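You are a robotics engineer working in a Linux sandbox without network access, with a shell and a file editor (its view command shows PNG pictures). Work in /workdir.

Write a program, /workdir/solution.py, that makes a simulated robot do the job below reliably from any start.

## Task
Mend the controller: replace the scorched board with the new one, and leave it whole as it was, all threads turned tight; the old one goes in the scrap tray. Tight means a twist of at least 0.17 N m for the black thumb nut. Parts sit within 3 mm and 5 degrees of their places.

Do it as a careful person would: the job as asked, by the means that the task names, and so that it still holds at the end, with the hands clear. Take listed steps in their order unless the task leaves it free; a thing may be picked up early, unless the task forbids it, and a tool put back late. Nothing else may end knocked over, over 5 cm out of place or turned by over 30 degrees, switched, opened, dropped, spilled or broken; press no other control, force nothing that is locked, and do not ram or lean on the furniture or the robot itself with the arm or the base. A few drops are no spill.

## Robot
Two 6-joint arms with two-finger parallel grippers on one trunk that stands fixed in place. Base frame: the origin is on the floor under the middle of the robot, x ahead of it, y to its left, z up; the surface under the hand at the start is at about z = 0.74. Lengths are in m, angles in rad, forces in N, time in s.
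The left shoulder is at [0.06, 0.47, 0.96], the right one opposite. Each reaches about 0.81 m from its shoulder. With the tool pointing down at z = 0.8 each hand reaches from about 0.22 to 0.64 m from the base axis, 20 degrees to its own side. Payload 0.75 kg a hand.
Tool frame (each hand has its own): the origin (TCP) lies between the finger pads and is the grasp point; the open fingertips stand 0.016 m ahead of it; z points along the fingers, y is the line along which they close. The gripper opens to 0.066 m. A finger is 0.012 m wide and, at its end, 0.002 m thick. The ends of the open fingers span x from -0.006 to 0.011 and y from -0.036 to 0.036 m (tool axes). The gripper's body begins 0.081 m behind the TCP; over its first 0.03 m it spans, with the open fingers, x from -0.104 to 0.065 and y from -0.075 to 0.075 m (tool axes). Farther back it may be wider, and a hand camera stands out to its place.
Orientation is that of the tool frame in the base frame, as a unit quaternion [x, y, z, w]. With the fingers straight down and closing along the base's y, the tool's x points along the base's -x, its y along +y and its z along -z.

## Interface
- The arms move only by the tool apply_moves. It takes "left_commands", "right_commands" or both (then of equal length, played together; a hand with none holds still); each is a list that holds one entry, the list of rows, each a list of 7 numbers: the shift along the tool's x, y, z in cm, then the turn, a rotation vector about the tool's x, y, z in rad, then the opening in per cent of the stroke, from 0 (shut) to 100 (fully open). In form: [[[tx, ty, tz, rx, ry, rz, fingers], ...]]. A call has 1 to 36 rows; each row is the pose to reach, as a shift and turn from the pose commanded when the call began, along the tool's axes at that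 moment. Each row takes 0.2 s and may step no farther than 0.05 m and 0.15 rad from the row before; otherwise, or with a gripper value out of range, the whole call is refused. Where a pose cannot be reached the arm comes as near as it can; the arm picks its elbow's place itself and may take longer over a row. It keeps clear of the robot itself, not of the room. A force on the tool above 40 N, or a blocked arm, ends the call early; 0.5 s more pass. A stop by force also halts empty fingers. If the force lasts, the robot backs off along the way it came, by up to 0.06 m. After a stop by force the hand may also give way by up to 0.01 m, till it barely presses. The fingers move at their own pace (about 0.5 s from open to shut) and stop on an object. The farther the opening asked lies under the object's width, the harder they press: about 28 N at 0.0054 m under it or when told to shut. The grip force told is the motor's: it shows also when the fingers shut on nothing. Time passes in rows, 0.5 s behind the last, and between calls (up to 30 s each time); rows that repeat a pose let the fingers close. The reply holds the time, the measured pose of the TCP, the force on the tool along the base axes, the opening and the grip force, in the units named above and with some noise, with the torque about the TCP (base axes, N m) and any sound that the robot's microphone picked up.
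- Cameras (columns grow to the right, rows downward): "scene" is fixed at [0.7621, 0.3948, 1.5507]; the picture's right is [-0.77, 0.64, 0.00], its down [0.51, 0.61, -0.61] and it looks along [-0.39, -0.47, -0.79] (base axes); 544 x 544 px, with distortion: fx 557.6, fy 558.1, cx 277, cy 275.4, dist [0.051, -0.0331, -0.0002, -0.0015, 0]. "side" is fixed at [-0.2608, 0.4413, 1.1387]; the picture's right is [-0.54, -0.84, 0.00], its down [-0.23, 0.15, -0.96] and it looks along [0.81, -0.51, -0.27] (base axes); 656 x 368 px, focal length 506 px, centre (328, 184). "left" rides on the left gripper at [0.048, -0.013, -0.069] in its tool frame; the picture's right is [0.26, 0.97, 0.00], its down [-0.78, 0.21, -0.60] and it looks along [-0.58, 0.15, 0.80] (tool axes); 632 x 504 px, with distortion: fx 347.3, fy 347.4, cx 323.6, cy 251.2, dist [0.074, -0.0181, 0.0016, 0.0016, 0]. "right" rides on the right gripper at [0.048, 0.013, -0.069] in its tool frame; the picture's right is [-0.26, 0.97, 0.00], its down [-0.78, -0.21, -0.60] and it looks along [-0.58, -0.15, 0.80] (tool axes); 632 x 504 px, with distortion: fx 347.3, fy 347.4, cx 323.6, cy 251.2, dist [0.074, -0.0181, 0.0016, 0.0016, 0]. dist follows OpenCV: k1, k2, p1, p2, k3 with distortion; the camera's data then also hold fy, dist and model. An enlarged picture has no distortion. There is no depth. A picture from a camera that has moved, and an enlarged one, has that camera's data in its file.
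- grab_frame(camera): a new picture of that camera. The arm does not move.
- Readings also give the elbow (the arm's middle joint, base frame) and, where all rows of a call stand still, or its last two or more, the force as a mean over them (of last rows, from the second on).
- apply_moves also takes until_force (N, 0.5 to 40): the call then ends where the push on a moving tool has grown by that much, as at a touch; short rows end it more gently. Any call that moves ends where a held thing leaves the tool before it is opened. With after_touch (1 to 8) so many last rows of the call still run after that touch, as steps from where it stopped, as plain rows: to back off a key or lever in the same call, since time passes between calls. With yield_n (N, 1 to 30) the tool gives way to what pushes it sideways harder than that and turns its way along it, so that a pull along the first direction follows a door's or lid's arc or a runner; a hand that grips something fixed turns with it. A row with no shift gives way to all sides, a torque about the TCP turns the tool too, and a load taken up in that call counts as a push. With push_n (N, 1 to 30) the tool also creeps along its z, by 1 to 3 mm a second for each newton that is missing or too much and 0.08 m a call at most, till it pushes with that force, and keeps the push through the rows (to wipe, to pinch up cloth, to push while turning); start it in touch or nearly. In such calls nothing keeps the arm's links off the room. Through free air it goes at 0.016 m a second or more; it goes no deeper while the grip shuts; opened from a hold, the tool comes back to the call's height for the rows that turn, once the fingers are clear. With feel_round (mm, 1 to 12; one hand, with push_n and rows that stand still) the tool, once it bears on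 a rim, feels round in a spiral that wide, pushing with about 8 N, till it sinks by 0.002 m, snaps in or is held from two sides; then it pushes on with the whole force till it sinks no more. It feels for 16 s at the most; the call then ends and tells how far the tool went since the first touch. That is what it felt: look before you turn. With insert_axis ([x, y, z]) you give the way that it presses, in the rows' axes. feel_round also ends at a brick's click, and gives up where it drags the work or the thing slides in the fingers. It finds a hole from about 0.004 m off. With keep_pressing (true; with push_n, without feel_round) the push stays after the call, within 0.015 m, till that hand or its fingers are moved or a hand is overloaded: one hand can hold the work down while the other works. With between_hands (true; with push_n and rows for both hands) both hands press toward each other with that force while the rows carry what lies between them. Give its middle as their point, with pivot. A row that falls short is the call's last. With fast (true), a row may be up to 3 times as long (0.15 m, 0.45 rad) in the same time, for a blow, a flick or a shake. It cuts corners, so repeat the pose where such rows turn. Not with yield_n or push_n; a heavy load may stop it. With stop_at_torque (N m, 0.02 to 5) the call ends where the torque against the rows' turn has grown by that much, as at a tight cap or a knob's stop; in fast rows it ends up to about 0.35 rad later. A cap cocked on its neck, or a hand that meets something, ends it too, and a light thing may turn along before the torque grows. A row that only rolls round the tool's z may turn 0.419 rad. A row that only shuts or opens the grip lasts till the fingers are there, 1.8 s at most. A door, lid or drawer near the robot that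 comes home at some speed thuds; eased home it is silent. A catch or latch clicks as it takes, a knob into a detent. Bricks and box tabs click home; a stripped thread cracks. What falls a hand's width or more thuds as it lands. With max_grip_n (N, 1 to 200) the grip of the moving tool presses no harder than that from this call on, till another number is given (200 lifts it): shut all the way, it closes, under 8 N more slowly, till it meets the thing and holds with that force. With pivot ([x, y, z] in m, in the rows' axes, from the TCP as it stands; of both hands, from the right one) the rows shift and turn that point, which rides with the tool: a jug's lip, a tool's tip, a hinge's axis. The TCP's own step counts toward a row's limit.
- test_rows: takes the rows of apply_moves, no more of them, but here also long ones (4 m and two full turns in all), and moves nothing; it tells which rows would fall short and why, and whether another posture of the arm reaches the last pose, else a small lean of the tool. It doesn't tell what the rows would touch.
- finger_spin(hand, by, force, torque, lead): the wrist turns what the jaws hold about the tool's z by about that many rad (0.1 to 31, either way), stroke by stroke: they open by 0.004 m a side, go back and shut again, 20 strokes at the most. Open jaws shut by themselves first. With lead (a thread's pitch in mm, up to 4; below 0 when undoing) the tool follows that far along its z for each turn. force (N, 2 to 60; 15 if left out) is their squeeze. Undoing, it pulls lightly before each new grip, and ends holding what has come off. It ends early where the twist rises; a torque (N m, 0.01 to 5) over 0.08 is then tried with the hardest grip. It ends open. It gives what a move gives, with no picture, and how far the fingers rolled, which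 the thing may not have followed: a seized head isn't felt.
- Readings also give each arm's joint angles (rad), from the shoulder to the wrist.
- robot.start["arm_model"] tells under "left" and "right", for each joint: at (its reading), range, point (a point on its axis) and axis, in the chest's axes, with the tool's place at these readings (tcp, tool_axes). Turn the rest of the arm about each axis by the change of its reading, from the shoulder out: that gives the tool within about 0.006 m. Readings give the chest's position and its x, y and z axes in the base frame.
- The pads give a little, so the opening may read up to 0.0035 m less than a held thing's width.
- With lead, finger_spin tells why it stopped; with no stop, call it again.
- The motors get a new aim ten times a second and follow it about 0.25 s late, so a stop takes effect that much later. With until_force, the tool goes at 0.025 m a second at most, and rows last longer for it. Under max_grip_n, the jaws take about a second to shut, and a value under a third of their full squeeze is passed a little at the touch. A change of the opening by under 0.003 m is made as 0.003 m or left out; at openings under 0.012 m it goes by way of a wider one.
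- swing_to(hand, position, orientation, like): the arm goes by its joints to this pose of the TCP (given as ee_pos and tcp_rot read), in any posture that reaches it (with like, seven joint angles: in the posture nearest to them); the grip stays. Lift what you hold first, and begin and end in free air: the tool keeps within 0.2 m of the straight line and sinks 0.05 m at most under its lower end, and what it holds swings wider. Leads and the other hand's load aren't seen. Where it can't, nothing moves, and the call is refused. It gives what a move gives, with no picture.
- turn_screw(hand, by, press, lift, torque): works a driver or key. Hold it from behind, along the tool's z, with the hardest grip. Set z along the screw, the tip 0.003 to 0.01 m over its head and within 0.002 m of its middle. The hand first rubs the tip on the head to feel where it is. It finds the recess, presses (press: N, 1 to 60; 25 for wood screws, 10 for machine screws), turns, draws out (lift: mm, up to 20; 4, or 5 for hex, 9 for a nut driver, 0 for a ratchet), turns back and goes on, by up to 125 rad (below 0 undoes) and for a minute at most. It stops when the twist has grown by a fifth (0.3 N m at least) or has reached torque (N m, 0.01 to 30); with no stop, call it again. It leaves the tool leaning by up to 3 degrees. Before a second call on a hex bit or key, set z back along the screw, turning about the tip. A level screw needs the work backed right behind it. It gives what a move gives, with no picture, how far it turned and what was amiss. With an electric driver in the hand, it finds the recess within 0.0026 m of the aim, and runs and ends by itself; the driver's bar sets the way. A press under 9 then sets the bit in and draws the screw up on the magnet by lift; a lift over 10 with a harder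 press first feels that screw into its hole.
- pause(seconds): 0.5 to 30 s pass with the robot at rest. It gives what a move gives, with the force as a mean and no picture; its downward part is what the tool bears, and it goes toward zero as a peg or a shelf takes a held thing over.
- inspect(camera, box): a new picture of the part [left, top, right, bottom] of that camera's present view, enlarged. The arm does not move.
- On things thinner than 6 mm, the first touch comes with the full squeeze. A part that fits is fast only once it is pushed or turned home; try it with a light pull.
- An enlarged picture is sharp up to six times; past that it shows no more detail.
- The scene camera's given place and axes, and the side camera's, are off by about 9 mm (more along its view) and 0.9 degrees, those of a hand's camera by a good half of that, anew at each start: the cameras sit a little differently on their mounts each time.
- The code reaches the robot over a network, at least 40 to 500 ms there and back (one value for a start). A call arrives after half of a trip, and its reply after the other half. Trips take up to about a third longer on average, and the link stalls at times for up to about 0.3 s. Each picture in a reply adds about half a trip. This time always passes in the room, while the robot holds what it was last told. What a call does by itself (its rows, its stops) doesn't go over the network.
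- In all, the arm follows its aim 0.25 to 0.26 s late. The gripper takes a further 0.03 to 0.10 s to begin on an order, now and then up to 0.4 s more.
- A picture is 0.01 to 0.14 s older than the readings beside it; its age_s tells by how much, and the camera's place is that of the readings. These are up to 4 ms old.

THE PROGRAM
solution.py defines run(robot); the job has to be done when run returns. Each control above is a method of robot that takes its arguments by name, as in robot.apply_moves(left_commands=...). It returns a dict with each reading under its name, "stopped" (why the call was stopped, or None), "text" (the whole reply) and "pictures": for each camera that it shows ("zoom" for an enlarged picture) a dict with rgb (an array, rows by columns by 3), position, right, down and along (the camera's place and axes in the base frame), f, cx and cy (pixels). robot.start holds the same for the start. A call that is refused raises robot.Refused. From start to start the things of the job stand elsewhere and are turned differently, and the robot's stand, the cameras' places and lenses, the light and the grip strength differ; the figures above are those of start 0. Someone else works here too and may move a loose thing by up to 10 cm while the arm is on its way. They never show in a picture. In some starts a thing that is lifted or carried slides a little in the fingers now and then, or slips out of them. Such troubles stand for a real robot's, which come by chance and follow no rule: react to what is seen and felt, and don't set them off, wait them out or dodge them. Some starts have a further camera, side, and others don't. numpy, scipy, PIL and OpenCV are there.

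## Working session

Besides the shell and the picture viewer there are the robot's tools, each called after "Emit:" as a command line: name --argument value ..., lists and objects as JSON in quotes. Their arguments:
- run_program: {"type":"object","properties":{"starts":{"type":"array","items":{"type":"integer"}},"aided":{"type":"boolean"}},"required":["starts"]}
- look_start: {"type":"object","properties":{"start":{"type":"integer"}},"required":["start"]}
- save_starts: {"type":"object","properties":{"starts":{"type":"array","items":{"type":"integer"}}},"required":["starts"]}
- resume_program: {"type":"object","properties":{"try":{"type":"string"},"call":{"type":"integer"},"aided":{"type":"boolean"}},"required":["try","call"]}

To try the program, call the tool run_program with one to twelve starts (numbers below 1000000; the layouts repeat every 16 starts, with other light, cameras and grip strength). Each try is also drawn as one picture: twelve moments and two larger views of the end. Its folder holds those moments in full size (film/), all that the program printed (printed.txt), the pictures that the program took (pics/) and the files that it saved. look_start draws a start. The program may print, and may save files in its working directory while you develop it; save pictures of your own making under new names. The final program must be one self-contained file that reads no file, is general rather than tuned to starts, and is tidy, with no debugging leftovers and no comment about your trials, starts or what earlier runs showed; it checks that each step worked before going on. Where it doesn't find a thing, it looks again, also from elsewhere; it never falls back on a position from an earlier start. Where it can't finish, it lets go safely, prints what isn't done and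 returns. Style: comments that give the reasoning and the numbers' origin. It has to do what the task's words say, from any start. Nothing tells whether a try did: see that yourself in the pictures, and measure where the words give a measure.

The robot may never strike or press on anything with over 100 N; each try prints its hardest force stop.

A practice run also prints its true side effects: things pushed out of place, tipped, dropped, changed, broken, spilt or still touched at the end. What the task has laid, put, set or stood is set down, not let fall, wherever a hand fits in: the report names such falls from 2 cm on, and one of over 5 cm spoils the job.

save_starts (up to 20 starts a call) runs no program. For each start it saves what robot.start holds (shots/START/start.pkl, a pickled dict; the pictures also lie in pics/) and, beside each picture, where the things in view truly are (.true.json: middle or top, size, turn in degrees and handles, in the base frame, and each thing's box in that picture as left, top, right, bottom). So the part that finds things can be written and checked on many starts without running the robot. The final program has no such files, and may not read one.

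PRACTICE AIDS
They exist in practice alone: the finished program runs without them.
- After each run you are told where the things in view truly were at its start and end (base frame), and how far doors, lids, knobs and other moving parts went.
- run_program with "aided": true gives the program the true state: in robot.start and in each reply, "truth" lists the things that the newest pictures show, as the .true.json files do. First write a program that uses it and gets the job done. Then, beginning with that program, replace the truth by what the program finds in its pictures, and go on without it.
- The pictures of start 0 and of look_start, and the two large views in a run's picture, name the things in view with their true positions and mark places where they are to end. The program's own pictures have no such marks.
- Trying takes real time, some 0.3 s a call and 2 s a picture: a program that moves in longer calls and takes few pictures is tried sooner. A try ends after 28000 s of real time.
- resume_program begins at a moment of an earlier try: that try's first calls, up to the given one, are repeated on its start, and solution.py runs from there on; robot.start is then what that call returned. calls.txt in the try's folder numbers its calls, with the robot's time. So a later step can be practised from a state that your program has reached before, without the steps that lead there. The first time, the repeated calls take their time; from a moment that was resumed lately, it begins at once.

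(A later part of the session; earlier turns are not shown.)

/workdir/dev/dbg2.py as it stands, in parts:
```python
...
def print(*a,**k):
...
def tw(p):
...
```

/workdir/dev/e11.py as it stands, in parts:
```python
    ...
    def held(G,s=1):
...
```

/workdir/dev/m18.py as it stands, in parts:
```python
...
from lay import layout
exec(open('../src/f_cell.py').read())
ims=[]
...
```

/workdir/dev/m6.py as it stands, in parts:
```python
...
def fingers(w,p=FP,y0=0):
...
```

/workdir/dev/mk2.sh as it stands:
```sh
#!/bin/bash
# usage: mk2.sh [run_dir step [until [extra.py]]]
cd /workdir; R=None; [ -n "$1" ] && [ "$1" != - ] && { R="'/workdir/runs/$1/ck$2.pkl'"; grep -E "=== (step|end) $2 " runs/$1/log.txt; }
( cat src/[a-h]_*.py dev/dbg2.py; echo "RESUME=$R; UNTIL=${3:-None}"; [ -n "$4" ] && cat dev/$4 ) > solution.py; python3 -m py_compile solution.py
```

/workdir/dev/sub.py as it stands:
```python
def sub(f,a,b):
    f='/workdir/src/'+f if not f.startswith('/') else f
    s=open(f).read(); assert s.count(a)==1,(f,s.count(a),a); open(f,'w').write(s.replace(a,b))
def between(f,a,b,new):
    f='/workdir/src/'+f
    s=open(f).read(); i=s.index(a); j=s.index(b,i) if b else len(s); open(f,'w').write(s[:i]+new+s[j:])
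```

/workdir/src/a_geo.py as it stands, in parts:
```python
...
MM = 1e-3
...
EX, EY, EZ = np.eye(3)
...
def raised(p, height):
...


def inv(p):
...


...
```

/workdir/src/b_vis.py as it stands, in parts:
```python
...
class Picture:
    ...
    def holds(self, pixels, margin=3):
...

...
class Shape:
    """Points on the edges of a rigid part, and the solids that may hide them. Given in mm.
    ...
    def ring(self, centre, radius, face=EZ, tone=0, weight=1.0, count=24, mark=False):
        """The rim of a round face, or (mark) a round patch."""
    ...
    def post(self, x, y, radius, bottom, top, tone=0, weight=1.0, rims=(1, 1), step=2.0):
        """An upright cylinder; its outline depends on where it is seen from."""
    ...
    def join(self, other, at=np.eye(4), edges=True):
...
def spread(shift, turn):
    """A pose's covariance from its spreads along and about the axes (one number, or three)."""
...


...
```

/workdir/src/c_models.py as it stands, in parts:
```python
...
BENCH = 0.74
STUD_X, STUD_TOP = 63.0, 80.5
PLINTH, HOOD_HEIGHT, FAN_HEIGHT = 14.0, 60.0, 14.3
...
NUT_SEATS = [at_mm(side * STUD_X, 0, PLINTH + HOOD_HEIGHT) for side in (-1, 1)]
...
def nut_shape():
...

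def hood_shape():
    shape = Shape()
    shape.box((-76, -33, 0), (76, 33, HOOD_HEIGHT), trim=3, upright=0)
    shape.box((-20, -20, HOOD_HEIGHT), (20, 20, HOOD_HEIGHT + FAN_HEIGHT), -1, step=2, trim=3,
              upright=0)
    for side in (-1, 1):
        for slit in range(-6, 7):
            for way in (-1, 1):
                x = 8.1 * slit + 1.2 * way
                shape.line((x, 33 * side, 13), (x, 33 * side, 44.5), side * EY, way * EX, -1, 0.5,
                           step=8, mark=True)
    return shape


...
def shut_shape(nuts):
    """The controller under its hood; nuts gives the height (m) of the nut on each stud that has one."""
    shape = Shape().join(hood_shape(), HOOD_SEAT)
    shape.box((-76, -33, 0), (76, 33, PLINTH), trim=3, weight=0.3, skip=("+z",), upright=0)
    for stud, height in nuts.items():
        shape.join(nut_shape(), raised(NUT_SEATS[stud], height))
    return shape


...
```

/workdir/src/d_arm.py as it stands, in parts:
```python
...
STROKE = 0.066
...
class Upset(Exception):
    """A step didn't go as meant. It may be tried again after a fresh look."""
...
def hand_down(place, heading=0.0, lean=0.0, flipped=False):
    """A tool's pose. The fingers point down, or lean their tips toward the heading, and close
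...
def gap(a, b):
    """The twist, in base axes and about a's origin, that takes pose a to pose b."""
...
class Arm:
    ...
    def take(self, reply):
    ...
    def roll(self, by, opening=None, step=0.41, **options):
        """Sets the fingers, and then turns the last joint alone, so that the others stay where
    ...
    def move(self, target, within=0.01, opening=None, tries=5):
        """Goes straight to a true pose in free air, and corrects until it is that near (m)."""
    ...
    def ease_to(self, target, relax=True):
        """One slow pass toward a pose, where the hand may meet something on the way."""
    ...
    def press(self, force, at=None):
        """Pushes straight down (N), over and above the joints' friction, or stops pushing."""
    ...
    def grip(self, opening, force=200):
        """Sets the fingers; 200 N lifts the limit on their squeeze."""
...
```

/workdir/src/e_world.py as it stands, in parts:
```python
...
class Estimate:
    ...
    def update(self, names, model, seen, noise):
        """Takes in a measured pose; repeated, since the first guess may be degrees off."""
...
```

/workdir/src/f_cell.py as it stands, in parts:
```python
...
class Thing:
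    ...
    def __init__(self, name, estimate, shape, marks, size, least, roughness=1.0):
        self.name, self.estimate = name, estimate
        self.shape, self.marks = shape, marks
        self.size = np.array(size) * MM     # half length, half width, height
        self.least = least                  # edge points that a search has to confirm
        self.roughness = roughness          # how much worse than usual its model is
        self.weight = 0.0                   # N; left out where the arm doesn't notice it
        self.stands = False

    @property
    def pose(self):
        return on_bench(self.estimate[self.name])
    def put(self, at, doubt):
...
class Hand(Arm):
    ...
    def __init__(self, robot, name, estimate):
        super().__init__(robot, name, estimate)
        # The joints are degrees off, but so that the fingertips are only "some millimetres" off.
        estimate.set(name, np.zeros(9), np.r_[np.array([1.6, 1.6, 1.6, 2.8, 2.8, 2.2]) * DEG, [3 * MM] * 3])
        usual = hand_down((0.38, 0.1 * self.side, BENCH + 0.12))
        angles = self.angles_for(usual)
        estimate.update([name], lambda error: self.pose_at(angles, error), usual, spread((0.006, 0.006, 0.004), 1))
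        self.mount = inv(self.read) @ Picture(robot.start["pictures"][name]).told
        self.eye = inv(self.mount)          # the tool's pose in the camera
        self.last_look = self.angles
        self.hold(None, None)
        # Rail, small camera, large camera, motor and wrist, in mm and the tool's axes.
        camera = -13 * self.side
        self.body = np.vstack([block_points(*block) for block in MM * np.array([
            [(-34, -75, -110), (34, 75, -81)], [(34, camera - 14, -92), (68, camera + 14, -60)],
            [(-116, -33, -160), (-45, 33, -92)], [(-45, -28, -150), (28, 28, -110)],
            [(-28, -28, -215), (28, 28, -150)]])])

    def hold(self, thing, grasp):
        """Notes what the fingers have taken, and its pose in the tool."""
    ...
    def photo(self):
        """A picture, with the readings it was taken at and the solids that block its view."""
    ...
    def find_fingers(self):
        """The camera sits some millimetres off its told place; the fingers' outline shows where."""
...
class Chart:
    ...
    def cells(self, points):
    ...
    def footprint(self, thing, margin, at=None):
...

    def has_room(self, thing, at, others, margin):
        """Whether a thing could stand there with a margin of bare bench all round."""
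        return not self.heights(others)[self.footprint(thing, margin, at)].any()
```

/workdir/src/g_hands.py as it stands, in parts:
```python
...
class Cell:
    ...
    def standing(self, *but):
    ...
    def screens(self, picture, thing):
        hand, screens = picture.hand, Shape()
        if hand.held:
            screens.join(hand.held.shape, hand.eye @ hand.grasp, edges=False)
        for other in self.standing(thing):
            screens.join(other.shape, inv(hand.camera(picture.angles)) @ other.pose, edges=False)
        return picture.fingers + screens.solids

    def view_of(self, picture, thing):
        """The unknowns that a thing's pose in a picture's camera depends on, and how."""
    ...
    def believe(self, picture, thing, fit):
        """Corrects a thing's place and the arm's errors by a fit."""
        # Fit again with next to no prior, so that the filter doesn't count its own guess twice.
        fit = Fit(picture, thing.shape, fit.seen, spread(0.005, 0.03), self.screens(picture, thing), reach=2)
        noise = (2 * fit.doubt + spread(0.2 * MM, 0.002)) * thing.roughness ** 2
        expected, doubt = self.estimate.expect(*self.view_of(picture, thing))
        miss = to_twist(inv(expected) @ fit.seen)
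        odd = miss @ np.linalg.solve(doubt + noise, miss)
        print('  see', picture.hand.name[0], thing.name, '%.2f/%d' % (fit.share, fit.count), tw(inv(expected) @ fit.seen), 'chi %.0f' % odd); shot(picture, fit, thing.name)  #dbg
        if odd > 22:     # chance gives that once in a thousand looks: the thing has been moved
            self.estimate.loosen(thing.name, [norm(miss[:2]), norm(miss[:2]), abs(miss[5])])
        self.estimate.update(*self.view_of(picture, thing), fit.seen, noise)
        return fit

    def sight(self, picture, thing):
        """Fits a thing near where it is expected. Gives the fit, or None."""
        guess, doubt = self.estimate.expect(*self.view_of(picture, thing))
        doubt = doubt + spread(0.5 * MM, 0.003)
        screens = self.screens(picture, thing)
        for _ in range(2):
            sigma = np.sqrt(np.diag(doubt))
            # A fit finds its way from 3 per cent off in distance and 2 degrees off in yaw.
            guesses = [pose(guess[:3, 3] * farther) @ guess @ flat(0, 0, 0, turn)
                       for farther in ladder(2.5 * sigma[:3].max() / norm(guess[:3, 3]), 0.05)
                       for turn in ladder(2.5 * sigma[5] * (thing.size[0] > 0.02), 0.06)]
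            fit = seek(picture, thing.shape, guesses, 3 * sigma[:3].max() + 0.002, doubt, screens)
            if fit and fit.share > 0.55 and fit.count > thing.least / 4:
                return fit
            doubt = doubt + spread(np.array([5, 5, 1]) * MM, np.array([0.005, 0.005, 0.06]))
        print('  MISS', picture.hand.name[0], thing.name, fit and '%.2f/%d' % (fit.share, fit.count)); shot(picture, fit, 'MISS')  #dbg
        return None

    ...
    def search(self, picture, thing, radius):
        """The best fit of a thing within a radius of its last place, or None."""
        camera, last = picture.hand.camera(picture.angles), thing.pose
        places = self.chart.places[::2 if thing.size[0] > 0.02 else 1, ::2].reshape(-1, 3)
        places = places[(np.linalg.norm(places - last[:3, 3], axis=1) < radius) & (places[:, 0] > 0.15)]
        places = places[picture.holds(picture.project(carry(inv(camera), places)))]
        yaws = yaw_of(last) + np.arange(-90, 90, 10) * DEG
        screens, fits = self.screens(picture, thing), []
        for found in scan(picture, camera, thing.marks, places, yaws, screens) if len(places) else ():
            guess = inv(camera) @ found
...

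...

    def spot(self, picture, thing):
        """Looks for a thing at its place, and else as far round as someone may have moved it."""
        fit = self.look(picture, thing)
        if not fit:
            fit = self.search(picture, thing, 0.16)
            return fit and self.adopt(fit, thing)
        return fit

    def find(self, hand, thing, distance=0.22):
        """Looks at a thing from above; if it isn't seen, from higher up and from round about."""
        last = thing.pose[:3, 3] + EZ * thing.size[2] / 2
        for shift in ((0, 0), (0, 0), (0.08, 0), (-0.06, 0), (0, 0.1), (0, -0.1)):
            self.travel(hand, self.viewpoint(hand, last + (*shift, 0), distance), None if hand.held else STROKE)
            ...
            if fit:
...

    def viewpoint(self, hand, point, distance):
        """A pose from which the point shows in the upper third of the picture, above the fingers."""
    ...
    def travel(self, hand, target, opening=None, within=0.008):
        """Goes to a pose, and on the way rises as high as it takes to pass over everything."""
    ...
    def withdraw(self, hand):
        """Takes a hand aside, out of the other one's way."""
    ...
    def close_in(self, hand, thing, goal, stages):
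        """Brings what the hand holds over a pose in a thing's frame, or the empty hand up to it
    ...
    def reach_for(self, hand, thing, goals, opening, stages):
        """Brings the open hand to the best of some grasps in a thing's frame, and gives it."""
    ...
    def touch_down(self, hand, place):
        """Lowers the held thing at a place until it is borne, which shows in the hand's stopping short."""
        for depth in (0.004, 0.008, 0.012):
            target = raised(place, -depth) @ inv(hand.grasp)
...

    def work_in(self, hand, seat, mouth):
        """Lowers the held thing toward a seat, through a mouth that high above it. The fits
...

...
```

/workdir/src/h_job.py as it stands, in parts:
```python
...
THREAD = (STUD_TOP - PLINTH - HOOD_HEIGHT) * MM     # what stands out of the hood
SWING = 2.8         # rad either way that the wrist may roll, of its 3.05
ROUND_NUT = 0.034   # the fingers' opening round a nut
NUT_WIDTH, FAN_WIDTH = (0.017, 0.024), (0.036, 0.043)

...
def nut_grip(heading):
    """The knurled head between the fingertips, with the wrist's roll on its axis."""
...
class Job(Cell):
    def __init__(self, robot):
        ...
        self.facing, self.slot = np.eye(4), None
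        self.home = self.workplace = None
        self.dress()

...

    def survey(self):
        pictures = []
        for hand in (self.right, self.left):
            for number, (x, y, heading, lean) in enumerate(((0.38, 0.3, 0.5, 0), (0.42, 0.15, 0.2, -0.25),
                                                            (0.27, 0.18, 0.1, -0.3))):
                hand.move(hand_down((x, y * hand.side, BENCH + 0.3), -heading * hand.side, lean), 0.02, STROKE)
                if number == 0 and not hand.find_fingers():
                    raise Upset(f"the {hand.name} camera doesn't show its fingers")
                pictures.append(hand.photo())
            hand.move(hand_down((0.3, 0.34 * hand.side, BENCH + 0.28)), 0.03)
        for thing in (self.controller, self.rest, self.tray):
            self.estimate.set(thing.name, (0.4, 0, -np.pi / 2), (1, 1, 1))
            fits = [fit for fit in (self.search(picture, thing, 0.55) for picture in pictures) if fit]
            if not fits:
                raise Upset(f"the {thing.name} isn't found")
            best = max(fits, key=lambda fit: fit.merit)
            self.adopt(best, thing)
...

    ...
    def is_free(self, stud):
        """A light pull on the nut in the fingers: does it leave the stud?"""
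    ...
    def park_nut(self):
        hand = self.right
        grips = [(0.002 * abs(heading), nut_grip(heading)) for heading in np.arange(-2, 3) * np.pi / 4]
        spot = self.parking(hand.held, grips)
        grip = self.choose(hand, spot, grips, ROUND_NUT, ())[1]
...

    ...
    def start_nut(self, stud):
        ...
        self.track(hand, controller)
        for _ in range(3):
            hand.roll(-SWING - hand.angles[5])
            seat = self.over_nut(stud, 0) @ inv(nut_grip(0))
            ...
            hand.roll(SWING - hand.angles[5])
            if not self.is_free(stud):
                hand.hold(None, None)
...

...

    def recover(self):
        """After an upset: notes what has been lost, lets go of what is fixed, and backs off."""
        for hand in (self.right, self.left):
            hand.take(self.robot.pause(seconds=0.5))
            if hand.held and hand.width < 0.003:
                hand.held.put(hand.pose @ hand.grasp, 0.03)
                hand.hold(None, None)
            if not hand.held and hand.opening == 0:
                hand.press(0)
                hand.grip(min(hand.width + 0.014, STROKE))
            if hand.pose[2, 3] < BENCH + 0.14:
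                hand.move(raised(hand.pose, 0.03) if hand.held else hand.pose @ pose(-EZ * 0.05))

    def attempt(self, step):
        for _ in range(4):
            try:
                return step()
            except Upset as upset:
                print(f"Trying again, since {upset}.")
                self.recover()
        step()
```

View /tmp/a.png

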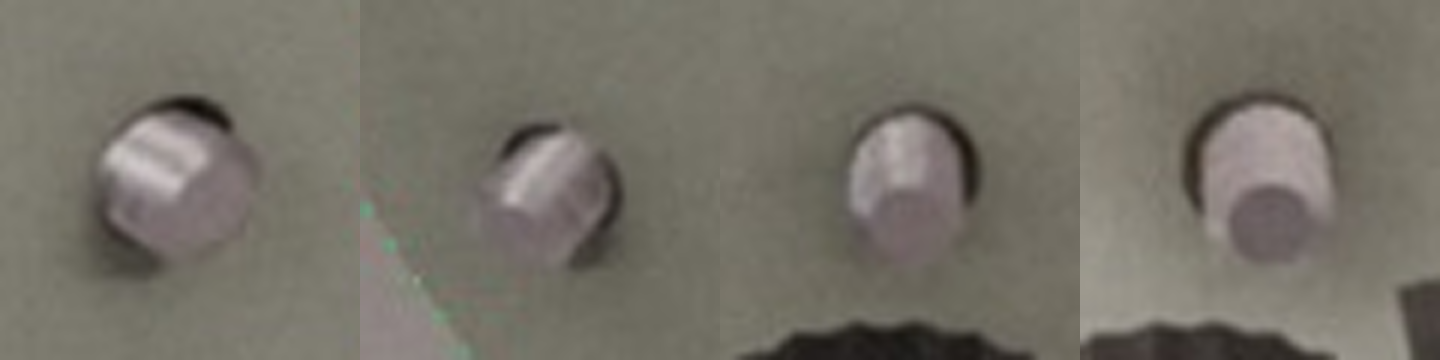

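```bash
cd /workdir; cp -r src old/src2; python3 - <<'E'
exec(open('dev/sub.py').read())
# models
sub('c_models.py','''    for stud, height in nuts.items():
        shape.join(nut_shape(), raised(NUT_SEATS[stud], height))
    return shape
''','''    for stud, seat in enumerate(NUT_SEATS):
        shape.join(*((nut_shape(), raised(seat, nuts[stud])) if stud in nuts else (stud_shape(), seat)))
    return shape
''')
sub('c_models.py','''def hood_shape():''','''def stud_shape():
    """What stands out of the hood: the hole, the thread and its tapered tip."""
    shape = Shape()
    shape.ring((0, 0, 0), 3.0, tone=-1, count=16, mark=True)
    shape.post(0, 0, 2.5, 0, 4, rims=(0, 0), step=1)
    shape.ring((0, 0, STUD_TOP - PLINTH - HOOD_HEIGHT), 1.65, count=12, mark=True)
    return shape


def hood_shape():''')
sub('f_cell.py','''        self.stands = False

    @property''','''        self.stands = False
        self.lost = False                   # it fell, or wasn't seen where it should be

    @property''')
between('f_cell.py','''
    def has_room(''',None,'')
# filter
sub('g_hands.py','''        noise = (2 * fit.doubt + spread(0.2 * MM, 0.002))''','''        # The fit takes its points' errors as independent, but an edge's points share theirs.
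        noise = (6 * fit.doubt + spread(0.2 * MM, 0.002))''')
sub('g_hands.py','''        if odd > 22:     # chance gives that once in a thousand looks: the thing has been moved
''','''        if odd > 22:     # chance gives that once in a thousand looks: the thing has been moved
            if fit.count < thing.least / 2:
                return None
''')
sub('g_hands.py','''        self.estimate.update(*self.view_of(picture, thing), fit.seen, noise)
''','''        self.estimate.update(*self.view_of(picture, thing), fit.seen, noise)
        thing.lost = False
''')
sub('g_hands.py','fit.count > thing.least / 4','fit.count > max(thing.least / 6, 12)')
sub('g_hands.py','''        places = places[picture.holds(''','''        for other in self.standing(thing):
            if not other.lost:
                places = places[~self.chart.footprint(other, 0.004)[self.chart.cells(places)]]
        places = places[picture.holds(''')
sub('g_hands.py','''    def spot(self, picture, thing):''','''    def spot(self, picture, thing, radius=0.14):''')
sub('g_hands.py','''self.search(picture, thing, 0.16)''','''self.search(picture, thing, radius)''')
between('g_hands.py','''        for shift in ((0, 0), (0, 0), (0.08''','''        raise Upset(f"the {thing.name} isn't found")''','''        views = [((0, 0), 0.33), ((-0.07, 0), 0.33), ((0, -0.1), 0.33), ((0, 0.1), 0.33), ((0.08, 0), 0.33)]
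        for number, (shift, distance) in enumerate([((0, 0), distance)] * (not thing.lost) + views):
            self.travel(hand, self.viewpoint(hand, last + (*shift, 0), distance), None if hand.held else STROKE)
            fit = self.spot(hand.photo(), thing, 0.14 + 0.04 * number)
            if fit:
                return fit
        thing.lost = True
''')
sub('g_hands.py','''        if not fit:
            raise Upset(f"the {thing.name} isn't where it was")''','''        if not fit:
            thing.lost = True
            raise Upset(f"the {thing.name} isn't where it was")''')
between('g_hands.py','''        for depth in (0.004, 0.008, 0.012):''','''    def work_in''','''        for depth in (0.002, 0.006, 0.01, 0.014):
            target, before = raised(place, -depth) @ inv(hand.grasp), hand.pose[2, 3]
            hand.ease_to(target)
            print('  touch', depth, tw(gap(hand.pose, target)), hand.force)  #dbg
            if depth > 0.002 and before - hand.pose[2, 3] < 0.002 < hand.pose[2, 3] - target[2, 3]:
                break

''')
# job
between('h_job.py','''    def survey(self):''','''        for thing in (self.controller, self.rest, self.tray):''','''    def survey(self):
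        """Between them the views show every part of the bench clear of the fingers. If something
        isn't found, the next round looks from farther ahead and farther out."""
        pictures, further = self.overview, 0.005 * len(self.overview)
        self.left.move(hand_down((0.3, 0.34, BENCH + 0.3)), 0.03, STROKE)
        for hand in (self.right, self.left):
            for number, (x, y, heading, lean) in enumerate(((0.36, 0.3, -0.3, -0.4), (0.3, 0.15, -0.3, 0),
                                                            (0.25, 0.03, 0.3, 0), (0.3, 0.15, 0.3, -0.4))):
                place = (x + 0.6 * further, (y + further) * hand.side, BENCH + 0.3)
                hand.move(hand_down(place, -heading * hand.side, lean), 0.02, STROKE)
                hand.knows_fingers = hand.knows_fingers or hand.find_fingers()
                pictures.append(hand.photo())
            hand.move(hand_down((0.3, 0.34 * hand.side, BENCH + 0.28)), 0.03)
            if not hand.knows_fingers:
                raise Upset(f"the {hand.name} camera doesn't show its fingers")
''')
sub('h_job.py','''for number, (x, y, heading, lean) in enumerate(((0.36, 0.3, -0.3, -0.4), (0.3, 0.15, -0.3, 0),
                                                            (0.25, 0.03, 0.3, 0), (0.3, 0.15, 0.3, -0.4))):''','''for x, y, heading, lean in ((0.36, 0.3, -0.3, -0.4), (0.3, 0.15, -0.3, 0), (0.25, 0.03, 0.3, 0),
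                                        (0.3, 0.15, 0.3, -0.4)):''')
sub('f_cell.py','''        self.last_look = self.angles
        self.hold(None, None)''','''        self.last_look, self.knows_fingers = self.angles, False
        self.hold(None, None)''')
sub('h_job.py','''        self.home = self.workplace = None
''','''        self.overview, self.home, self.workplace = [], None, None
''')
between('h_job.py','''        for _ in range(3):
            hand.roll(-SWING - hand.angles[5])''','''            if not self.is_free(stud):''','''        seat = NUT_SEATS[stud] @ nut_grip(np.pi / 2) @ inv(nut_grip(0))
        for _ in range(3):
            self.close_in(hand, controller, seat, [(THREAD + 0.012, 0.0012), (THREAD + 0.003, 0.0007)])
            hand.ease_to(raised(controller.pose @ seat, THREAD - 0.003) @ inv(hand.grasp), relax=False)
            # Backward first, as one does by hand: that also gives a whole stroke before letting go.
            hand.roll(-SWING - hand.angles[5])
            hand.roll(SWING - hand.angles[5])
''')
sub('h_job.py','''                     for heading in np.arange(-2, 3) * np.pi / 4]
            self.reach_for(hand, nut, grips, ROUND_NUT, [(0.07, 0.006), (0.02, 0.001), (0, 0.0005)])''','''                     for heading in np.arange(-5, 7) * np.pi / 6]
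            self.reach_for(hand, nut, grips, ROUND_NUT, [(0.07, 0.006), (0.02, 0.0012), (0, 0.0007)])''')
between('h_job.py','''    def recover(self):''','''    def attempt''','''    def recover(self):
        """After an upset: notes what has fallen, lets go of what is fixed, backs off, and looks
        for whatever is lost."""
        for hand in (self.right, self.left):
            hand.take(self.robot.pause(seconds=0.5))
            if hand.held and hand.width < 0.003:
                print('DROP', hand.held.name, tw(hand.pose @ hand.grasp))  #dbg
                hand.held.put(hand.pose @ hand.grasp, 0.03)
                hand.held.lost = True
                hand.hold(None, None)
            if not hand.held and hand.opening == 0:
                hand.press(0)
                hand.grip(min(hand.width + 0.014, STROKE))
            if hand.pose[2, 3] < BENCH + 0.14:
                hand.move(raised(hand.pose, 0.03) if hand.held else hand.pose @ pose(-EZ * 0.05))
        for thing in self.standing():
            if thing.lost:
                hands = sorted((self.right, self.left), key=lambda hand: (
                    hand.held is self.hood, thing.pose[1, 3] * hand.side < 0.1 * (hand is self.left)))
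                self.withdraw(hands[1])
                self.find(hands[0], thing)
                if hands[0] is self.left:
                    self.withdraw(self.left)

''')
between('h_job.py','''    def attempt''',None,'''    def attempt(self, step):
        for tries_left in reversed(range(TRIES)):
            try:
                if tries_left < TRIES - 1:
                    self.recover()
                return step()
            except Upset as upset:
                if not tries_left:
                    raise
                print(f"Trying again, since {upset}.")
''')
sub('h_job.py','''NUT_WIDTH, FAN''','''TRIES = 6           # at each step
NUT_WIDTH, FAN''')
E
sed -i 's/Trying|Upset/Trying|DROP|Upset/' dev/sum; dev/mk2.sh
```

```text
(no output)
```

Emit:
run_program --starts '[53,54,51,56,57,58,59,60,61,62,63,49]'

```text
start 53: the program ran to its end; ended at 907 s after 409 calls; force stops 0; side effects: none; picture: runs/033_start53/film.png
truly, at the start (base frame, m): controller base middle [0.311, -0.047, 0.78], turned -66.0 degrees; fan hood middle [0.311, -0.047, 0.791], turned -66.0 degrees; board middle [0.425, -0.197, 0.773], turned -97.0 degrees; black thumb nut middle [0.285, 0.011, 0.821], turned -66.0 degrees; black thumb nut middle [0.336, -0.104, 0.821], turned -66.0 degrees; scrap top [0.395, 0.23, 0.744], turned -90.0 degrees; card rest middle [0.425, -0.194, 0.751], turned -97.0 degrees; scrap tray middle [0.395, 0.23, 0.754], turned -90.0 degrees; controller leaflet middle [0.635, 0.075, 0.873], turned -105.0 degrees
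truly, at the end (base frame, m): controller base middle [0.297, -0.032, 0.78], turned -86.0 degrees; fan hood middle [0.298, -0.032, 0.791], turned -86.0 degrees; board middle [0.299, -0.065, 0.781], turned -86.0 degrees; black thumb nut middle [0.305, 0.04, 0.825], turned -124.0 degrees; black thumb nut middle [0.311, -0.289, 0.747], turned 123.0 degrees; scorched board middle [0.401, 0.226, 0.75], turned -91.0 degrees; scrap top [0.396, 0.23, 0.744], turned -90.0 degrees; scrap tray middle [0.396, 0.23, 0.754], turned -90.0 degrees; card rest middle [0.425, -0.194, 0.751], turned -97.0 degrees; label middle [0.393, 0.6, 0.815], turned -90.0 degrees; controller leaflet middle [0.635, 0.075, 0.873], turned -105.0 degrees; label feeder middle [0.426, 0.6, 0.777], turned -90.0 degrees
FAILED at step 11

start 54: the program ran to its end; ended at 593 s after 315 calls; force stops 0; side effects: none; picture: runs/033_start54/film.png
truly, at the start (base frame, m): controller base middle [0.316, -0.054, 0.78], turned -70.0 degrees; fan hood middle [0.316, -0.054, 0.791], turned -70.0 degrees; board middle [0.504, -0.277, 0.773], turned -94.0 degrees; black thumb nut middle [0.295, 0.005, 0.821], turned -70.0 degrees; black thumb nut middle [0.337, -0.113, 0.821], turned -70.0 degrees; scrap top [0.472, 0.049, 0.744], turned 87.0 degrees; scrap tray middle [0.472, 0.049, 0.754], turned 87.0 degrees; card rest middle [0.504, -0.273, 0.751], turned -94.0 degrees; controller leaflet middle [0.73, -0.001, 0.873], turned -74.0 degrees
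truly, at the end (base frame, m): controller base middle [0.308, -0.043, 0.78], turned -76.0 degrees; fan hood middle [0.308, -0.043, 0.791], turned -76.0 degrees; board middle [0.316, -0.075, 0.781], turned -76.0 degrees; black thumb nut middle [0.293, 0.018, 0.827], turned -130.0 degrees; black thumb nut middle [0.296, -0.215, 0.747], turned -161.0 degrees; scorched board middle [0.473, 0.05, 0.75], turned 91.0 degrees; scrap top [0.472, 0.049, 0.744], turned 87.0 degrees; scrap tray middle [0.472, 0.049, 0.754], turned 87.0 degrees; label middle [0.443, 0.55, 0.815], turned -90.0 degrees; label feeder middle [0.476, 0.55, 0.777], turned -90.0 degrees; card rest middle [0.505, -0.273, 0.751], turned -94.0 degrees; controller leaflet middle [0.73, -0.001, 0.873], turned -74.0 degrees; mailer right inner wall middle [0.357, 0.703, 0.741], turned to 0.0 degrees (shut 90.0, open 0.0)
truly, parts that move: mailer right inner wall turns from 90 (shut) to 0 (open) degrees: 0 at the start, 0 to 0 on the way, 0 at the end
FAILED at step 11

start 51: the program ran to its end; ended at 301 s after 156 calls; force stops 0; side effects: dr nut0 on the floor; picture: runs/033_start51/film.png
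truly, at the start (base frame, m): controller base middle [0.405, -0.108, 0.78], turned -152.0 degrees; fan hood middle [0.405, -0.108, 0.791], turned -152.0 degrees; board middle [0.393, -0.283, 0.773], turned -110.0 degrees; black thumb nut middle [0.46, -0.078, 0.821], turned -152.0 degrees; black thumb nut middle [0.349, -0.137, 0.821], turned -152.0 degrees; scrap top [0.445, 0.18, 0.744], turned -90.0 degrees; card rest middle [0.394, -0.28, 0.751], turned -110.0 degrees; scrap tray middle [0.445, 0.18, 0.754], turned -90.0 degrees; controller leaflet middle [0.67, -0.116, 0.873], turned -74.0 degrees
truly, at the end (base frame, m): controller base middle [0.298, -0.076, 0.78], turned -85.0 degrees; fan hood middle [0.298, -0.076, 0.791], turned -85.0 degrees; board middle [0.393, -0.283, 0.773], turned -110.0 degrees; black thumb nut middle [0.457, 1.181, 0.011], turned 155.0 degrees; black thumb nut middle [0.303, -0.139, 0.821], turned -85.0 degrees; scrap top [0.445, 0.18, 0.744], turned -90.0 degrees; label middle [0.443, 0.55, 0.815], turned -90.0 degrees; scrap tray middle [0.445, 0.18, 0.754], turned -90.0 degrees; card rest middle [0.394, -0.28, 0.751], turned -110.0 degrees; label feeder middle [0.476, 0.55, 0.777], turned -90.0 degrees; controller leaflet middle [0.67, -0.116, 0.873], turned -74.0 degrees
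FAILED at step 3

start 56: the program ran to its end; ended at 810 s after 417 calls; force stops 0; side effects: none; picture: runs/033_start56/film.png
truly, at the start (base frame, m): controller base middle [0.304, -0.069, 0.78], turned -102.0 degrees; fan hood middle [0.304, -0.069, 0.791], turned -102.0 degrees; board middle [0.427, -0.151, 0.773], turned -113.0 degrees; black thumb nut middle [0.317, -0.008, 0.821], turned -102.0 degrees; black thumb nut middle [0.29, -0.131, 0.821], turned -102.0 degrees; scrap top [0.492, 0.115, 0.744], turned 155.0 degrees; scrap tray middle [0.492, 0.115, 0.754], turned 155.0 degrees; card rest middle [0.429, -0.148, 0.751], turned -113.0 degrees; controller leaflet middle [0.743, -0.027, 0.873], turned -85.0 degrees
truly, at the end (base frame, m): controller base middle [0.279, -0.042, 0.78], turned -88.0 degrees; fan hood middle [0.28, -0.043, 0.791], turned -88.0 degrees; board middle [0.281, -0.075, 0.781], turned -88.0 degrees; black thumb nut middle [0.277, 0.021, 0.821], turned 154.0 degrees; black thumb nut middle [0.282, -0.105, 0.827], turned -162.0 degrees; scorched board middle [0.496, 0.106, 0.75], turned -178.0 degrees; scrap top [0.493, 0.112, 0.744], turned 155.0 degrees; card rest middle [0.428, -0.148, 0.751], turned -113.0 degrees; scrap tray middle [0.493, 0.112, 0.754], turned 155.0 degrees
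FAILED at step 12

start 57: the program ran to its end; ended at 610 s after 319 calls; force stops 0; side effects: none; picture: runs/033_start57/film.png
truly, at the start (base frame, m): controller base middle [0.476, -0.145, 0.78], turned -61.0 degrees; fan hood middle [0.476, -0.145, 0.791], turned -61.0 degrees; board middle [0.347, -0.276, 0.773], turned -65.0 degrees; black thumb nut middle [0.446, -0.09, 0.821], turned -61.0 degrees; black thumb nut middle [0.507, -0.201, 0.821], turned -61.0 degrees; scrap top [0.445, 0.13, 0.744], turned -90.0 degrees; scrap tray middle [0.445, 0.13, 0.754], turned -90.0 degrees; card rest middle [0.345, -0.273, 0.751], turned -65.0 degrees; controller leaflet middle [0.71, -0.12, 0.873], turned -97.0 degrees
truly, at the end (base frame, m): controller base middle [0.255, -0.073, 0.78], turned -80.0 degrees; fan hood middle [0.255, -0.073, 0.791], turned -80.0 degrees; board middle [0.26, -0.106, 0.781], turned -80.0 degrees; black thumb nut middle [0.243, -0.011, 0.827], turned 154.0 degrees; black thumb nut middle [0.492, -0.171, 0.747], turned 121.0 degrees; scorched board middle [0.449, 0.136, 0.75], turned 84.0 degrees; scrap top [0.445, 0.13, 0.744], turned -90.0 degrees; label middle [0.443, 0.5, 0.815], turned -90.0 degrees; label feeder middle [0.476, 0.5, 0.777], turned -90.0 degrees; scrap tray middle [0.445, 0.13, 0.754], turned -90.0 degrees; card rest middle [0.345, -0.273, 0.751], turned -65.0 degrees; mailer right inner wall middle [0.357, 0.653, 0.741], turned to 0.0 degrees (shut 90.0, open 0.0); mailer right wall top middle [0.357, 0.693, 0.741], turned to 0.0 degrees (shut 90.0, open 0.0)
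truly, parts that move: mailer right inner wall turns from 90 (shut) to 0 (open) degrees: 0 at the start, 0 to 0 on the way, 0 at the end; mailer right wall top turns from 90 (shut) to 0 (open) degrees: 0 at the start, 0 to 0 on the way, 0 at the end
FAILED at step 11

start 58: the program ran to its end; ended at 1027 s after 507 calls; force stops 0; side effects: none; picture: runs/033_start58/film.png
truly, at the start (base frame, m): controller base middle [0.476, 0.092, 0.78], turned -54.0 degrees; fan hood middle [0.476, 0.092, 0.791], turned -54.0 degrees; board middle [0.406, -0.124, 0.773], turned -52.0 degrees; black thumb nut middle [0.439, 0.143, 0.821], turned -54.0 degrees; black thumb nut middle [0.513, 0.041, 0.821], turned -54.0 degrees; scrap top [0.495, 0.28, 0.744], turned -90.0 degrees; card rest middle [0.403, -0.121, 0.751], turned -52.0 degrees; controller leaflet middle [0.683, 0.0, 0.873], turned -92.0 degrees; scrap tray middle [0.495, 0.28, 0.754], turned -90.0 degrees
truly, at the end (base frame, m): controller base middle [0.476, 0.088, 0.78], turned -54.0 degrees; fan hood middle [0.476, 0.088, 0.791], turned -54.0 degrees; board middle [0.495, 0.061, 0.781], turned -54.0 degrees; black thumb nut middle [0.439, 0.139, 0.821], turned 123.0 degrees; black thumb nut middle [0.513, 0.036, 0.821], turned 137.0 degrees; scorched board middle [0.504, 0.282, 0.75], turned 101.0 degrees; scrap top [0.495, 0.28, 0.744], turned -90.0 degrees; controller leaflet middle [0.683, 0.0, 0.873], turned -92.0 degrees; scrap tray middle [0.495, 0.28, 0.754], turned -90.0 degrees; card rest middle [0.404, -0.12, 0.751], turned -52.0 degrees

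start 59: the program ran to its end; ended at 334 s after 162 calls; force stops 0; side effects: dr nut1 is still touched; picture: runs/033_start59/film.png
truly, at the start (base frame, m): controller base middle [0.46, -0.128, 0.78], turned -104.0 degrees; fan hood middle [0.46, -0.128, 0.791], turned -104.0 degrees; board middle [0.555, -0.301, 0.773], turned -78.0 degrees; black thumb nut middle [0.476, -0.067, 0.821], turned -104.0 degrees; black thumb nut middle [0.445, -0.189, 0.821], turned -104.0 degrees; scrap top [0.495, 0.13, 0.744], turned -90.0 degrees; scrap tray middle [0.495, 0.13, 0.754], turned -90.0 degrees; card rest middle [0.554, -0.298, 0.751], turned -78.0 degrees; controller leaflet middle [0.715, -0.034, 0.873], turned -89.0 degrees
truly, at the end (base frame, m): controller base middle [0.348, -0.057, 0.78], turned -88.0 degrees; fan hood middle [0.349, -0.057, 0.791], turned -88.0 degrees; board middle [0.555, -0.301, 0.773], turned -78.0 degrees; black thumb nut middle [0.463, -0.122, 0.747], turned 76.0 degrees; black thumb nut middle [0.35, -0.12, 0.828], turned 134.0 degrees; scrap top [0.495, 0.13, 0.744], turned -90.0 degrees; card rest middle [0.554, -0.298, 0.751], turned -78.0 degrees; scrap tray middle [0.495, 0.13, 0.754], turned -90.0 degrees; controller leaflet middle [0.715, -0.034, 0.873], turned -89.0 degrees; label feeder middle [0.526, 0.5, 0.777], turned -90.0 degrees
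FAILED at step 4

start 60: the program ran to its end; ended at 779 s after 380 calls; force stops 0; side effects: none; picture: runs/033_start60/film.png
truly, at the start (base frame, m): controller base middle [0.45, -0.169, 0.78], turned -75.0 degrees; fan hood middle [0.45, -0.169, 0.791], turned -75.0 degrees; board middle [0.314, -0.336, 0.773], turned -106.0 degrees; black thumb nut middle [0.433, -0.108, 0.821], turned -75.0 degrees; black thumb nut middle [0.467, -0.229, 0.821], turned -75.0 degrees; scrap top [0.445, 0.13, 0.744], turned -90.0 degrees; card rest middle [0.315, -0.333, 0.751], turned -106.0 degrees; scrap tray middle [0.445, 0.13, 0.754], turned -90.0 degrees; controller leaflet middle [0.645, -0.186, 0.873], turned -99.0 degrees
truly, at the end (base frame, m): controller base middle [0.345, -0.056, 0.78], turned -66.0 degrees; fan hood middle [0.344, -0.056, 0.791], turned -66.0 degrees; board middle [0.359, -0.086, 0.781], turned -65.0 degrees; black thumb nut middle [0.319, 0.001, 0.827], turned 163.0 degrees; black thumb nut middle [0.426, -0.2, 0.747], turned 56.0 degrees; scorched board middle [0.448, 0.127, 0.75], turned 90.0 degrees; scrap top [0.445, 0.129, 0.744], turned -90.0 degrees; label middle [0.443, 0.5, 0.815], turned -90.0 degrees; scrap tray middle [0.445, 0.129, 0.754], turned -90.0 degrees; label feeder middle [0.476, 0.5, 0.777], turned -90.0 degrees; card rest middle [0.314, -0.333, 0.751], turned -105.0 degrees; controller leaflet middle [0.645, -0.186, 0.873], turned -99.0 degrees; mailer right inner wall middle [0.357, 0.653, 0.741], turned to 0.0 degrees (shut 90.0, open 0.0); mailer right wall top middle [0.357, 0.693, 0.741], turned to 0.0 degrees (shut 90.0, open 0.0)
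truly, parts that move: mailer right inner wall turns from 90 (shut) to 0 (open) degrees: 0 at the start, 0 to 0 on the way, 0 at the end; mailer right wall top turns from 90 (shut) to 0 (open) degrees: 0 at the start, 0 to 0 on the way, 0 at the end
FAILED at step 11

start 61: the program ran to its end; ended at 882 s after 486 calls; force stops 0; side effects: none; picture: runs/033_start61/film.png
truly, at the start (base frame, m): controller base middle [0.325, -0.208, 0.78], turned -88.0 degrees; fan hood middle [0.325, -0.208, 0.791], turned -88.0 degrees; board middle [0.422, -0.299, 0.773], turned -120.0 degrees; black thumb nut middle [0.323, -0.145, 0.821], turned -88.0 degrees; black thumb nut middle [0.327, -0.271, 0.821], turned -88.0 degrees; scrap top [0.491, 0.013, 0.744], turned 62.0 degrees; scrap tray middle [0.491, 0.013, 0.754], turned 62.0 degrees; card rest middle [0.424, -0.296, 0.751], turned -120.0 degrees
truly, at the end (base frame, m): controller base middle [0.256, -0.066, 0.78], turned -82.0 degrees; fan hood middle [0.256, -0.066, 0.791], turned -82.0 degrees; board middle [0.26, -0.099, 0.781], turned -82.0 degrees; black thumb nut middle [0.248, -0.003, 0.821], turned 159.0 degrees; black thumb nut middle [0.264, -0.128, 0.827], turned -155.0 degrees; scorched board middle [0.494, 0.012, 0.75], turned 145.0 degrees; scrap top [0.491, 0.013, 0.744], turned 62.0 degrees; label middle [0.443, 0.5, 0.815], turned -90.0 degrees; card rest middle [0.425, -0.296, 0.751], turned -120.0 degrees; label feeder middle [0.476, 0.5, 0.777], turned -90.0 degrees; scrap tray middle [0.491, 0.013, 0.754], turned 62.0 degrees; mailer right inner wall middle [0.357, 0.653, 0.741], turned to 0.0 degrees (shut 90.0, open 0.0); mailer right wall top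 middle [0.357, 0.693, 0.741], turned to 0.0 degrees (shut 90.0, open 0.0)
truly, parts that move: mailer right inner wall turns from 90 (shut) to 0 (open) degrees: 0 at the start, 0 to 0 on the way, 0 at the end; mailer right wall top turns from 90 (shut) to 0 (open) degrees: 0 at the start, 0 to 0 on the way, 0 at the end
FAILED at step 12

start 62: the program ran to its end; ended at 989 s after 466 calls; force stops 0; side effects: none; picture: runs/033_start62/film.png
truly, at the start (base frame, m): controller base middle [0.37, -0.142, 0.78], turned -141.0 degrees; fan hood middle [0.37, -0.142, 0.791], turned -141.0 degrees; board middle [0.453, -0.296, 0.773], turned -109.0 degrees; black thumb nut middle [0.419, -0.102, 0.821], turned -141.0 degrees; black thumb nut middle [0.322, -0.182, 0.821], turned -141.0 degrees; scrap top [0.481, 0.041, 0.744], turned 78.0 degrees; card rest middle [0.455, -0.293, 0.751], turned -109.0 degrees; scrap tray middle [0.481, 0.041, 0.754], turned 78.0 degrees
truly, at the end (base frame, m): controller base middle [0.337, -0.031, 0.78], turned -71.0 degrees; fan hood middle [0.337, -0.031, 0.791], turned -71.0 degrees; board middle [0.347, -0.062, 0.781], turned -71.0 degrees; black thumb nut middle [0.317, 0.029, 0.821], turned 91.0 degrees; black thumb nut middle [0.357, -0.091, 0.827], turned 122.0 degrees; scorched board middle [0.487, 0.038, 0.75], turned 109.0 degrees; scrap top [0.481, 0.041, 0.744], turned 78.0 degrees; scrap tray middle [0.481, 0.041, 0.754], turned 78.0 degrees; card rest middle [0.454, -0.293, 0.751], turned -109.0 degrees; label middle [0.443, 0.55, 0.815], turned -90.0 degrees; controller leaflet middle [0.712, -0.074, 0.873], turned -86.0 degrees; label feeder middle [0.476, 0.55, 0.777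], turned -90.0 degrees; mailer right inner wall middle [0.357, 0.703, 0.741], turned to 0.0 degrees (shut 90.0, open 0.0)
truly, parts that move: mailer right inner wall turns from 90 (shut) to 0 (open) degrees: 0 at the start, 0 to 0 on the way, 0 at the end
FAILED at step 12

start 63: the program ran to its end; ended at 611 s after 324 calls; force stops 0; side effects: none; picture: runs/033_start63/film.png
truly, at the start (base frame, m): controller base middle [0.488, -0.179, 0.78], turned -92.0 degrees; fan hood middle [0.488, -0.179, 0.791], turned -92.0 degrees; board middle [0.327, -0.198, 0.773], turned -69.0 degrees; black thumb nut middle [0.49, -0.116, 0.821], turned -92.0 degrees; black thumb nut middle [0.486, -0.242, 0.821], turned -92.0 degrees; scrap top [0.348, 0.037, 0.744], turned -163.0 degrees; scrap tray middle [0.348, 0.037, 0.754], turned -163.0 degrees; controller leaflet middle [0.646, 0.049, 0.873], turned -87.0 degrees; card rest middle [0.326, -0.194, 0.751], turned -69.0 degrees
truly, at the end (base frame, m): controller base middle [0.407, -0.122, 0.78], turned -67.0 degrees; fan hood middle [0.407, -0.122, 0.791], turned -67.0 degrees; board middle [0.395, -0.093, 0.781], turned -67.0 degrees; board middle [0.408, -0.123, 0.781], turned -67.0 degrees; board middle [0.42, -0.152, 0.781], turned -67.0 degrees; black thumb nut middle [0.382, -0.064, 0.827], turned -102.0 degrees; black thumb nut middle [0.249, -0.111, 0.747], turned 115.0 degrees; scorched board middle [0.349, 0.033, 0.75], turned -163.0 degrees; scrap top [0.348, 0.037, 0.744], turned -163.0 degrees; card rest middle [0.326, -0.195, 0.751], turned -69.0 degrees; scrap tray middle [0.348, 0.037, 0.754], turned -163.0 degrees; label middle [0.393, 0.6, 0.815], turned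 -90.0 degrees; controller leaflet middle [0.646, 0.049, 0.873], turned -87.0 degrees; label feeder middle [0.426, 0.6, 0.777], turned -90.0 degrees
FAILED at step 11

start 49: the program ran to its end; ended at 963 s after 459 calls; force stops 0; side effects: none; picture: runs/033_start49/film.png
truly, at the start (base frame, m): controller base middle [0.309, -0.042, 0.78], turned -54.0 degrees; fan hood middle [0.309, -0.042, 0.791], turned -54.0 degrees; board middle [0.463, -0.153, 0.773], turned -77.0 degrees; black thumb nut middle [0.272, 0.009, 0.821], turned -54.0 degrees; black thumb nut middle [0.345, -0.093, 0.821], turned -54.0 degrees; scrap top [0.445, 0.23, 0.744], turned -90.0 degrees; scrap tray middle [0.445, 0.23, 0.754], turned -90.0 degrees; card rest middle [0.462, -0.149, 0.751], turned -77.0 degrees; controller leaflet middle [0.685, -0.123, 0.873], turned -72.0 degrees
truly, at the end (base frame, m): controller base middle [0.307, -0.044, 0.78], turned -55.0 degrees; fan hood middle [0.307, -0.044, 0.791], turned -55.0 degrees; board middle [0.326, -0.071, 0.781], turned -55.0 degrees; black thumb nut middle [0.27, 0.007, 0.821], turned 146.0 degrees; black thumb nut middle [0.343, -0.095, 0.821], turned -95.0 degrees; scorched board middle [0.45, 0.227, 0.75], turned -91.0 degrees; scrap top [0.445, 0.23, 0.744], turned -90.0 degrees; card rest middle [0.461, -0.15, 0.751], turned -77.0 degrees; scrap tray middle [0.445, 0.23, 0.754], turned -90.0 degrees; label middle [0.443, 0.6, 0.815], turned -90.0 degrees; label feeder middle [0.476, 0.6, 0.777], turned -90.0 degrees; controller leaflet middle [0.685, -0.123, 0.873], turned -72.0 degrees
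```

```bash
cd /workdir; dev/sum 12 130 10
```

```text
## runs/033_start49/ === end 14 call 459 t 962.1
203:  STOP 296 stopped in row 7 (right hand): the held thing left the tool; the commanded pose is now the measured one
207:Trying again, since the controller has moved.
245:Trying again, since the right nut isn't where it was.
264:  STOP 388 stopped in row 6 (right hand): the held thing left the tool; the commanded pose is now the measured one
268:Trying again, since the controller has moved.
## runs/033_start51/ === step 3 undo the left nut call 42 t 85.4 cpu 24
67:  STOP 92 stopped in row 4 (right hand): the held thing left the tool; the commanded pose is now the measured one
68:  HEARD 92 ['heard: thud, thud, thud']
69:Trying again, since the right hand was stopped in row 4 (right hand): the held thing left the tool; the commanded pose is now t
70:DROP left nut [290.0 -30.9 842.5 | 2.5 0.5 -153.4]
76:Trying again, since the left nut isn't found.
82:Trying again, since the left nut isn't found.
88:Trying again, since the left nut isn't found.
94:Trying again, since the left nut isn't found.
114:    raise Upset(f"the {thing.name} isn't found")
115:<run_path>.Upset: the left nut isn't found
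## runs/033_start53/ === step 11 tighten the left nut call 297 t 679.8 cpu 49
181:Trying again, since the hood isn't where it was.
219:  STOP 325 stopped in row 6 (right hand): the held thing left the tool; the commanded pose is now the measured one
222:Trying again, since the controller isn't where it was.
232:Trying again, since the fingers missed the nut.
238:Trying again, since the controller isn't where it was.
245:Trying again, since the controller isn't where it was.
252:Trying again, since the controller isn't where it was.
276:    raise Upset(f"the {thing.name} isn't where it was")
277:<run_path>.Upset: the controller isn't where it was
## runs/033_start54/ === step 11 tighten the left nut call 262 t 511.3 cpu 41
165:Trying again, since the hood isn't where it was.
202:  STOP 289 stopped in row 6 (right hand): the held thing left the tool; the commanded pose is now the measured one
204:Trying again, since the hood isn't seen beside the nut.
205:DROP left nut [306.6 -1.4 823.7 | 3.2 -0.1 -99.8]
212:Trying again, since the right hand can't get at the left nut.
213:Trying again, since the right hand can't get at the left nut.
214:Trying again, since the right hand can't get at the left nut.
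215:Trying again, since the right hand can't get at the left nut.
232:    raise Upset(f"the {hand.name} hand can't get at the {thing.name}")
233:<run_path>.Upset: the right hand can't get at the left nut
## runs/033_start56/ === step 12 tighten the right nut call 328 t 672.4 cpu 44
194:  STOP 274 stopped in row 8 (right hand): the held thing left the tool; the commanded pose is now the measured one
198:Trying again, since the controller has moved.
247:  STOP 351 stopped in row 7 (right hand): the held thing left the tool; the commanded pose is now the measured one
249:Trying again, since the hood isn't seen beside the nut.
250:DROP right nut [299.1 -123.8 820.4 | 3.5 -0.5 -99.3]
256:Trying again, since the right nut isn't found.
262:Trying again, since the right nut isn't found.
268:Trying again, since the right nut isn't found.
274:Trying again, since the right nut isn't found.
294:    raise Upset(f"the {thing.name} isn't found")
## runs/033_start57/ === step 11 tighten the left nut call 269 t 532.1 cpu 44
201:  STOP 295 stopped in row 9 (right hand): the held thing left the tool; the commanded pose is now the measured one
204:Trying again, since the left nut isn't seen in the fingers.
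205:DROP left nut [257.0 -25.3 832.8 | -0.1 -0.0 -1.9]
208:Trying again, since the right hand can't get at the left nut.
209:Trying again, since the right hand can't get at the left nut.
210:Trying again, since the right hand can't get at the left nut.
211:Trying again, since the right hand can't get at the left nut.
228:    raise Upset(f"the {hand.name} hand can't get at the {thing.name}")
229:<run_path>.Upset: the right hand can't get at the left nut
## runs/033_start58/ === end 14 call 507 t 1027.0
## runs/033_start59/ === step 4 undo the right nut call 97 t 192.4 cpu 26
123:    raise Trouble(f"the {nut.name} doesn't come off")
124:<run_path>.Trouble: the right nut doesn't come off
## runs/033_start60/ === step 11 tighten the left nut call 274 t 598.7 cpu 45
203:  STOP 306 stopped in row 8 (right hand): the held thing left the tool; the commanded pose is now the measured one
206:Trying again, since the left nut isn't seen in the fingers.
207:DROP left nut [324.6 1.3 832.0 | 0.1 0.5 14.5]
213:Trying again, since the left nut isn't found.
219:Trying again, since the left nut isn't found.
225:Trying again, since the left nut isn't found.
231:Trying again, since the left nut isn't found.
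251:    raise Upset(f"the {thing.name} isn't found")
252:<run_path>.Upset: the left nut isn't found
## runs/033_start61/ === step 12 tighten the right nut call 363 t 717.1 cpu 49
202:  STOP 307 stopped in row 7 (right hand): the held thing left the tool; the commanded pose is now the measured one
206:Trying again, since the controller has moved.
267:  STOP 417 stopped in row 6 (right hand): the held thing left the tool; the commanded pose is now the measured one
269:Trying again, since the hood isn't seen beside the nut.
270:DROP right nut [273.8 -147.0 824.4 | 1.9 -0.9 -100.4]
276:Trying again, since the right nut isn't found.
282:Trying again, since the right nut isn't found.
288:Trying again, since the right nut isn't found.
294:Trying again, since the right nut isn't found.
314:    raise Upset(f"the {thing.name} isn't found")
## runs/033_start62/ === step 12 tighten the right nut call 377 t 828.8 cpu 50
210:  STOP 307 stopped in row 7 (right hand): the held thing left the tool; the commanded pose is now the measured one
213:Trying again, since the controller isn't where it was.
269:  STOP 401 stopped in row 6 (right hand): the held thing left the tool; the commanded pose is now the measured one
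271:Trying again, since the hood isn't seen beside the nut.
272:DROP right nut [350.5 -110.4 824.4 | 9.5 -0.7 -103.4]
276:Trying again, since the right nut isn't where it was.
282:Trying again, since the right nut isn't found.
288:Trying again, since the right nut isn't found.
294:Trying again, since the right nut isn't found.
314:    raise Upset(f"the {thing.name} isn't found")
## runs/033_start63/ === step 11 tighten the left nut call 276 t 537.2 cpu 45
174:Trying again, since the hood isn't where it was.
209:  STOP 298 stopped in row 9 (right hand): the held thing left the tool; the commanded pose is now the measured one
211:Trying again, since the hood isn't seen beside the nut.
212:DROP left nut [402.4 -57.8 821.1 | 2.5 0.5 -104.8]
219:Trying again, since the right hand can't get at the left nut.
220:Trying again, since the right hand can't get at the left nut.
221:Trying again, since the right hand can't get at the left nut.
222:Trying again, since the right hand can't get at the left nut.
239:    raise Upset(f"the {hand.name} hand can't get at the {thing.name}")
240:<run_path>.Upset: the right hand can't get at the left nut
```

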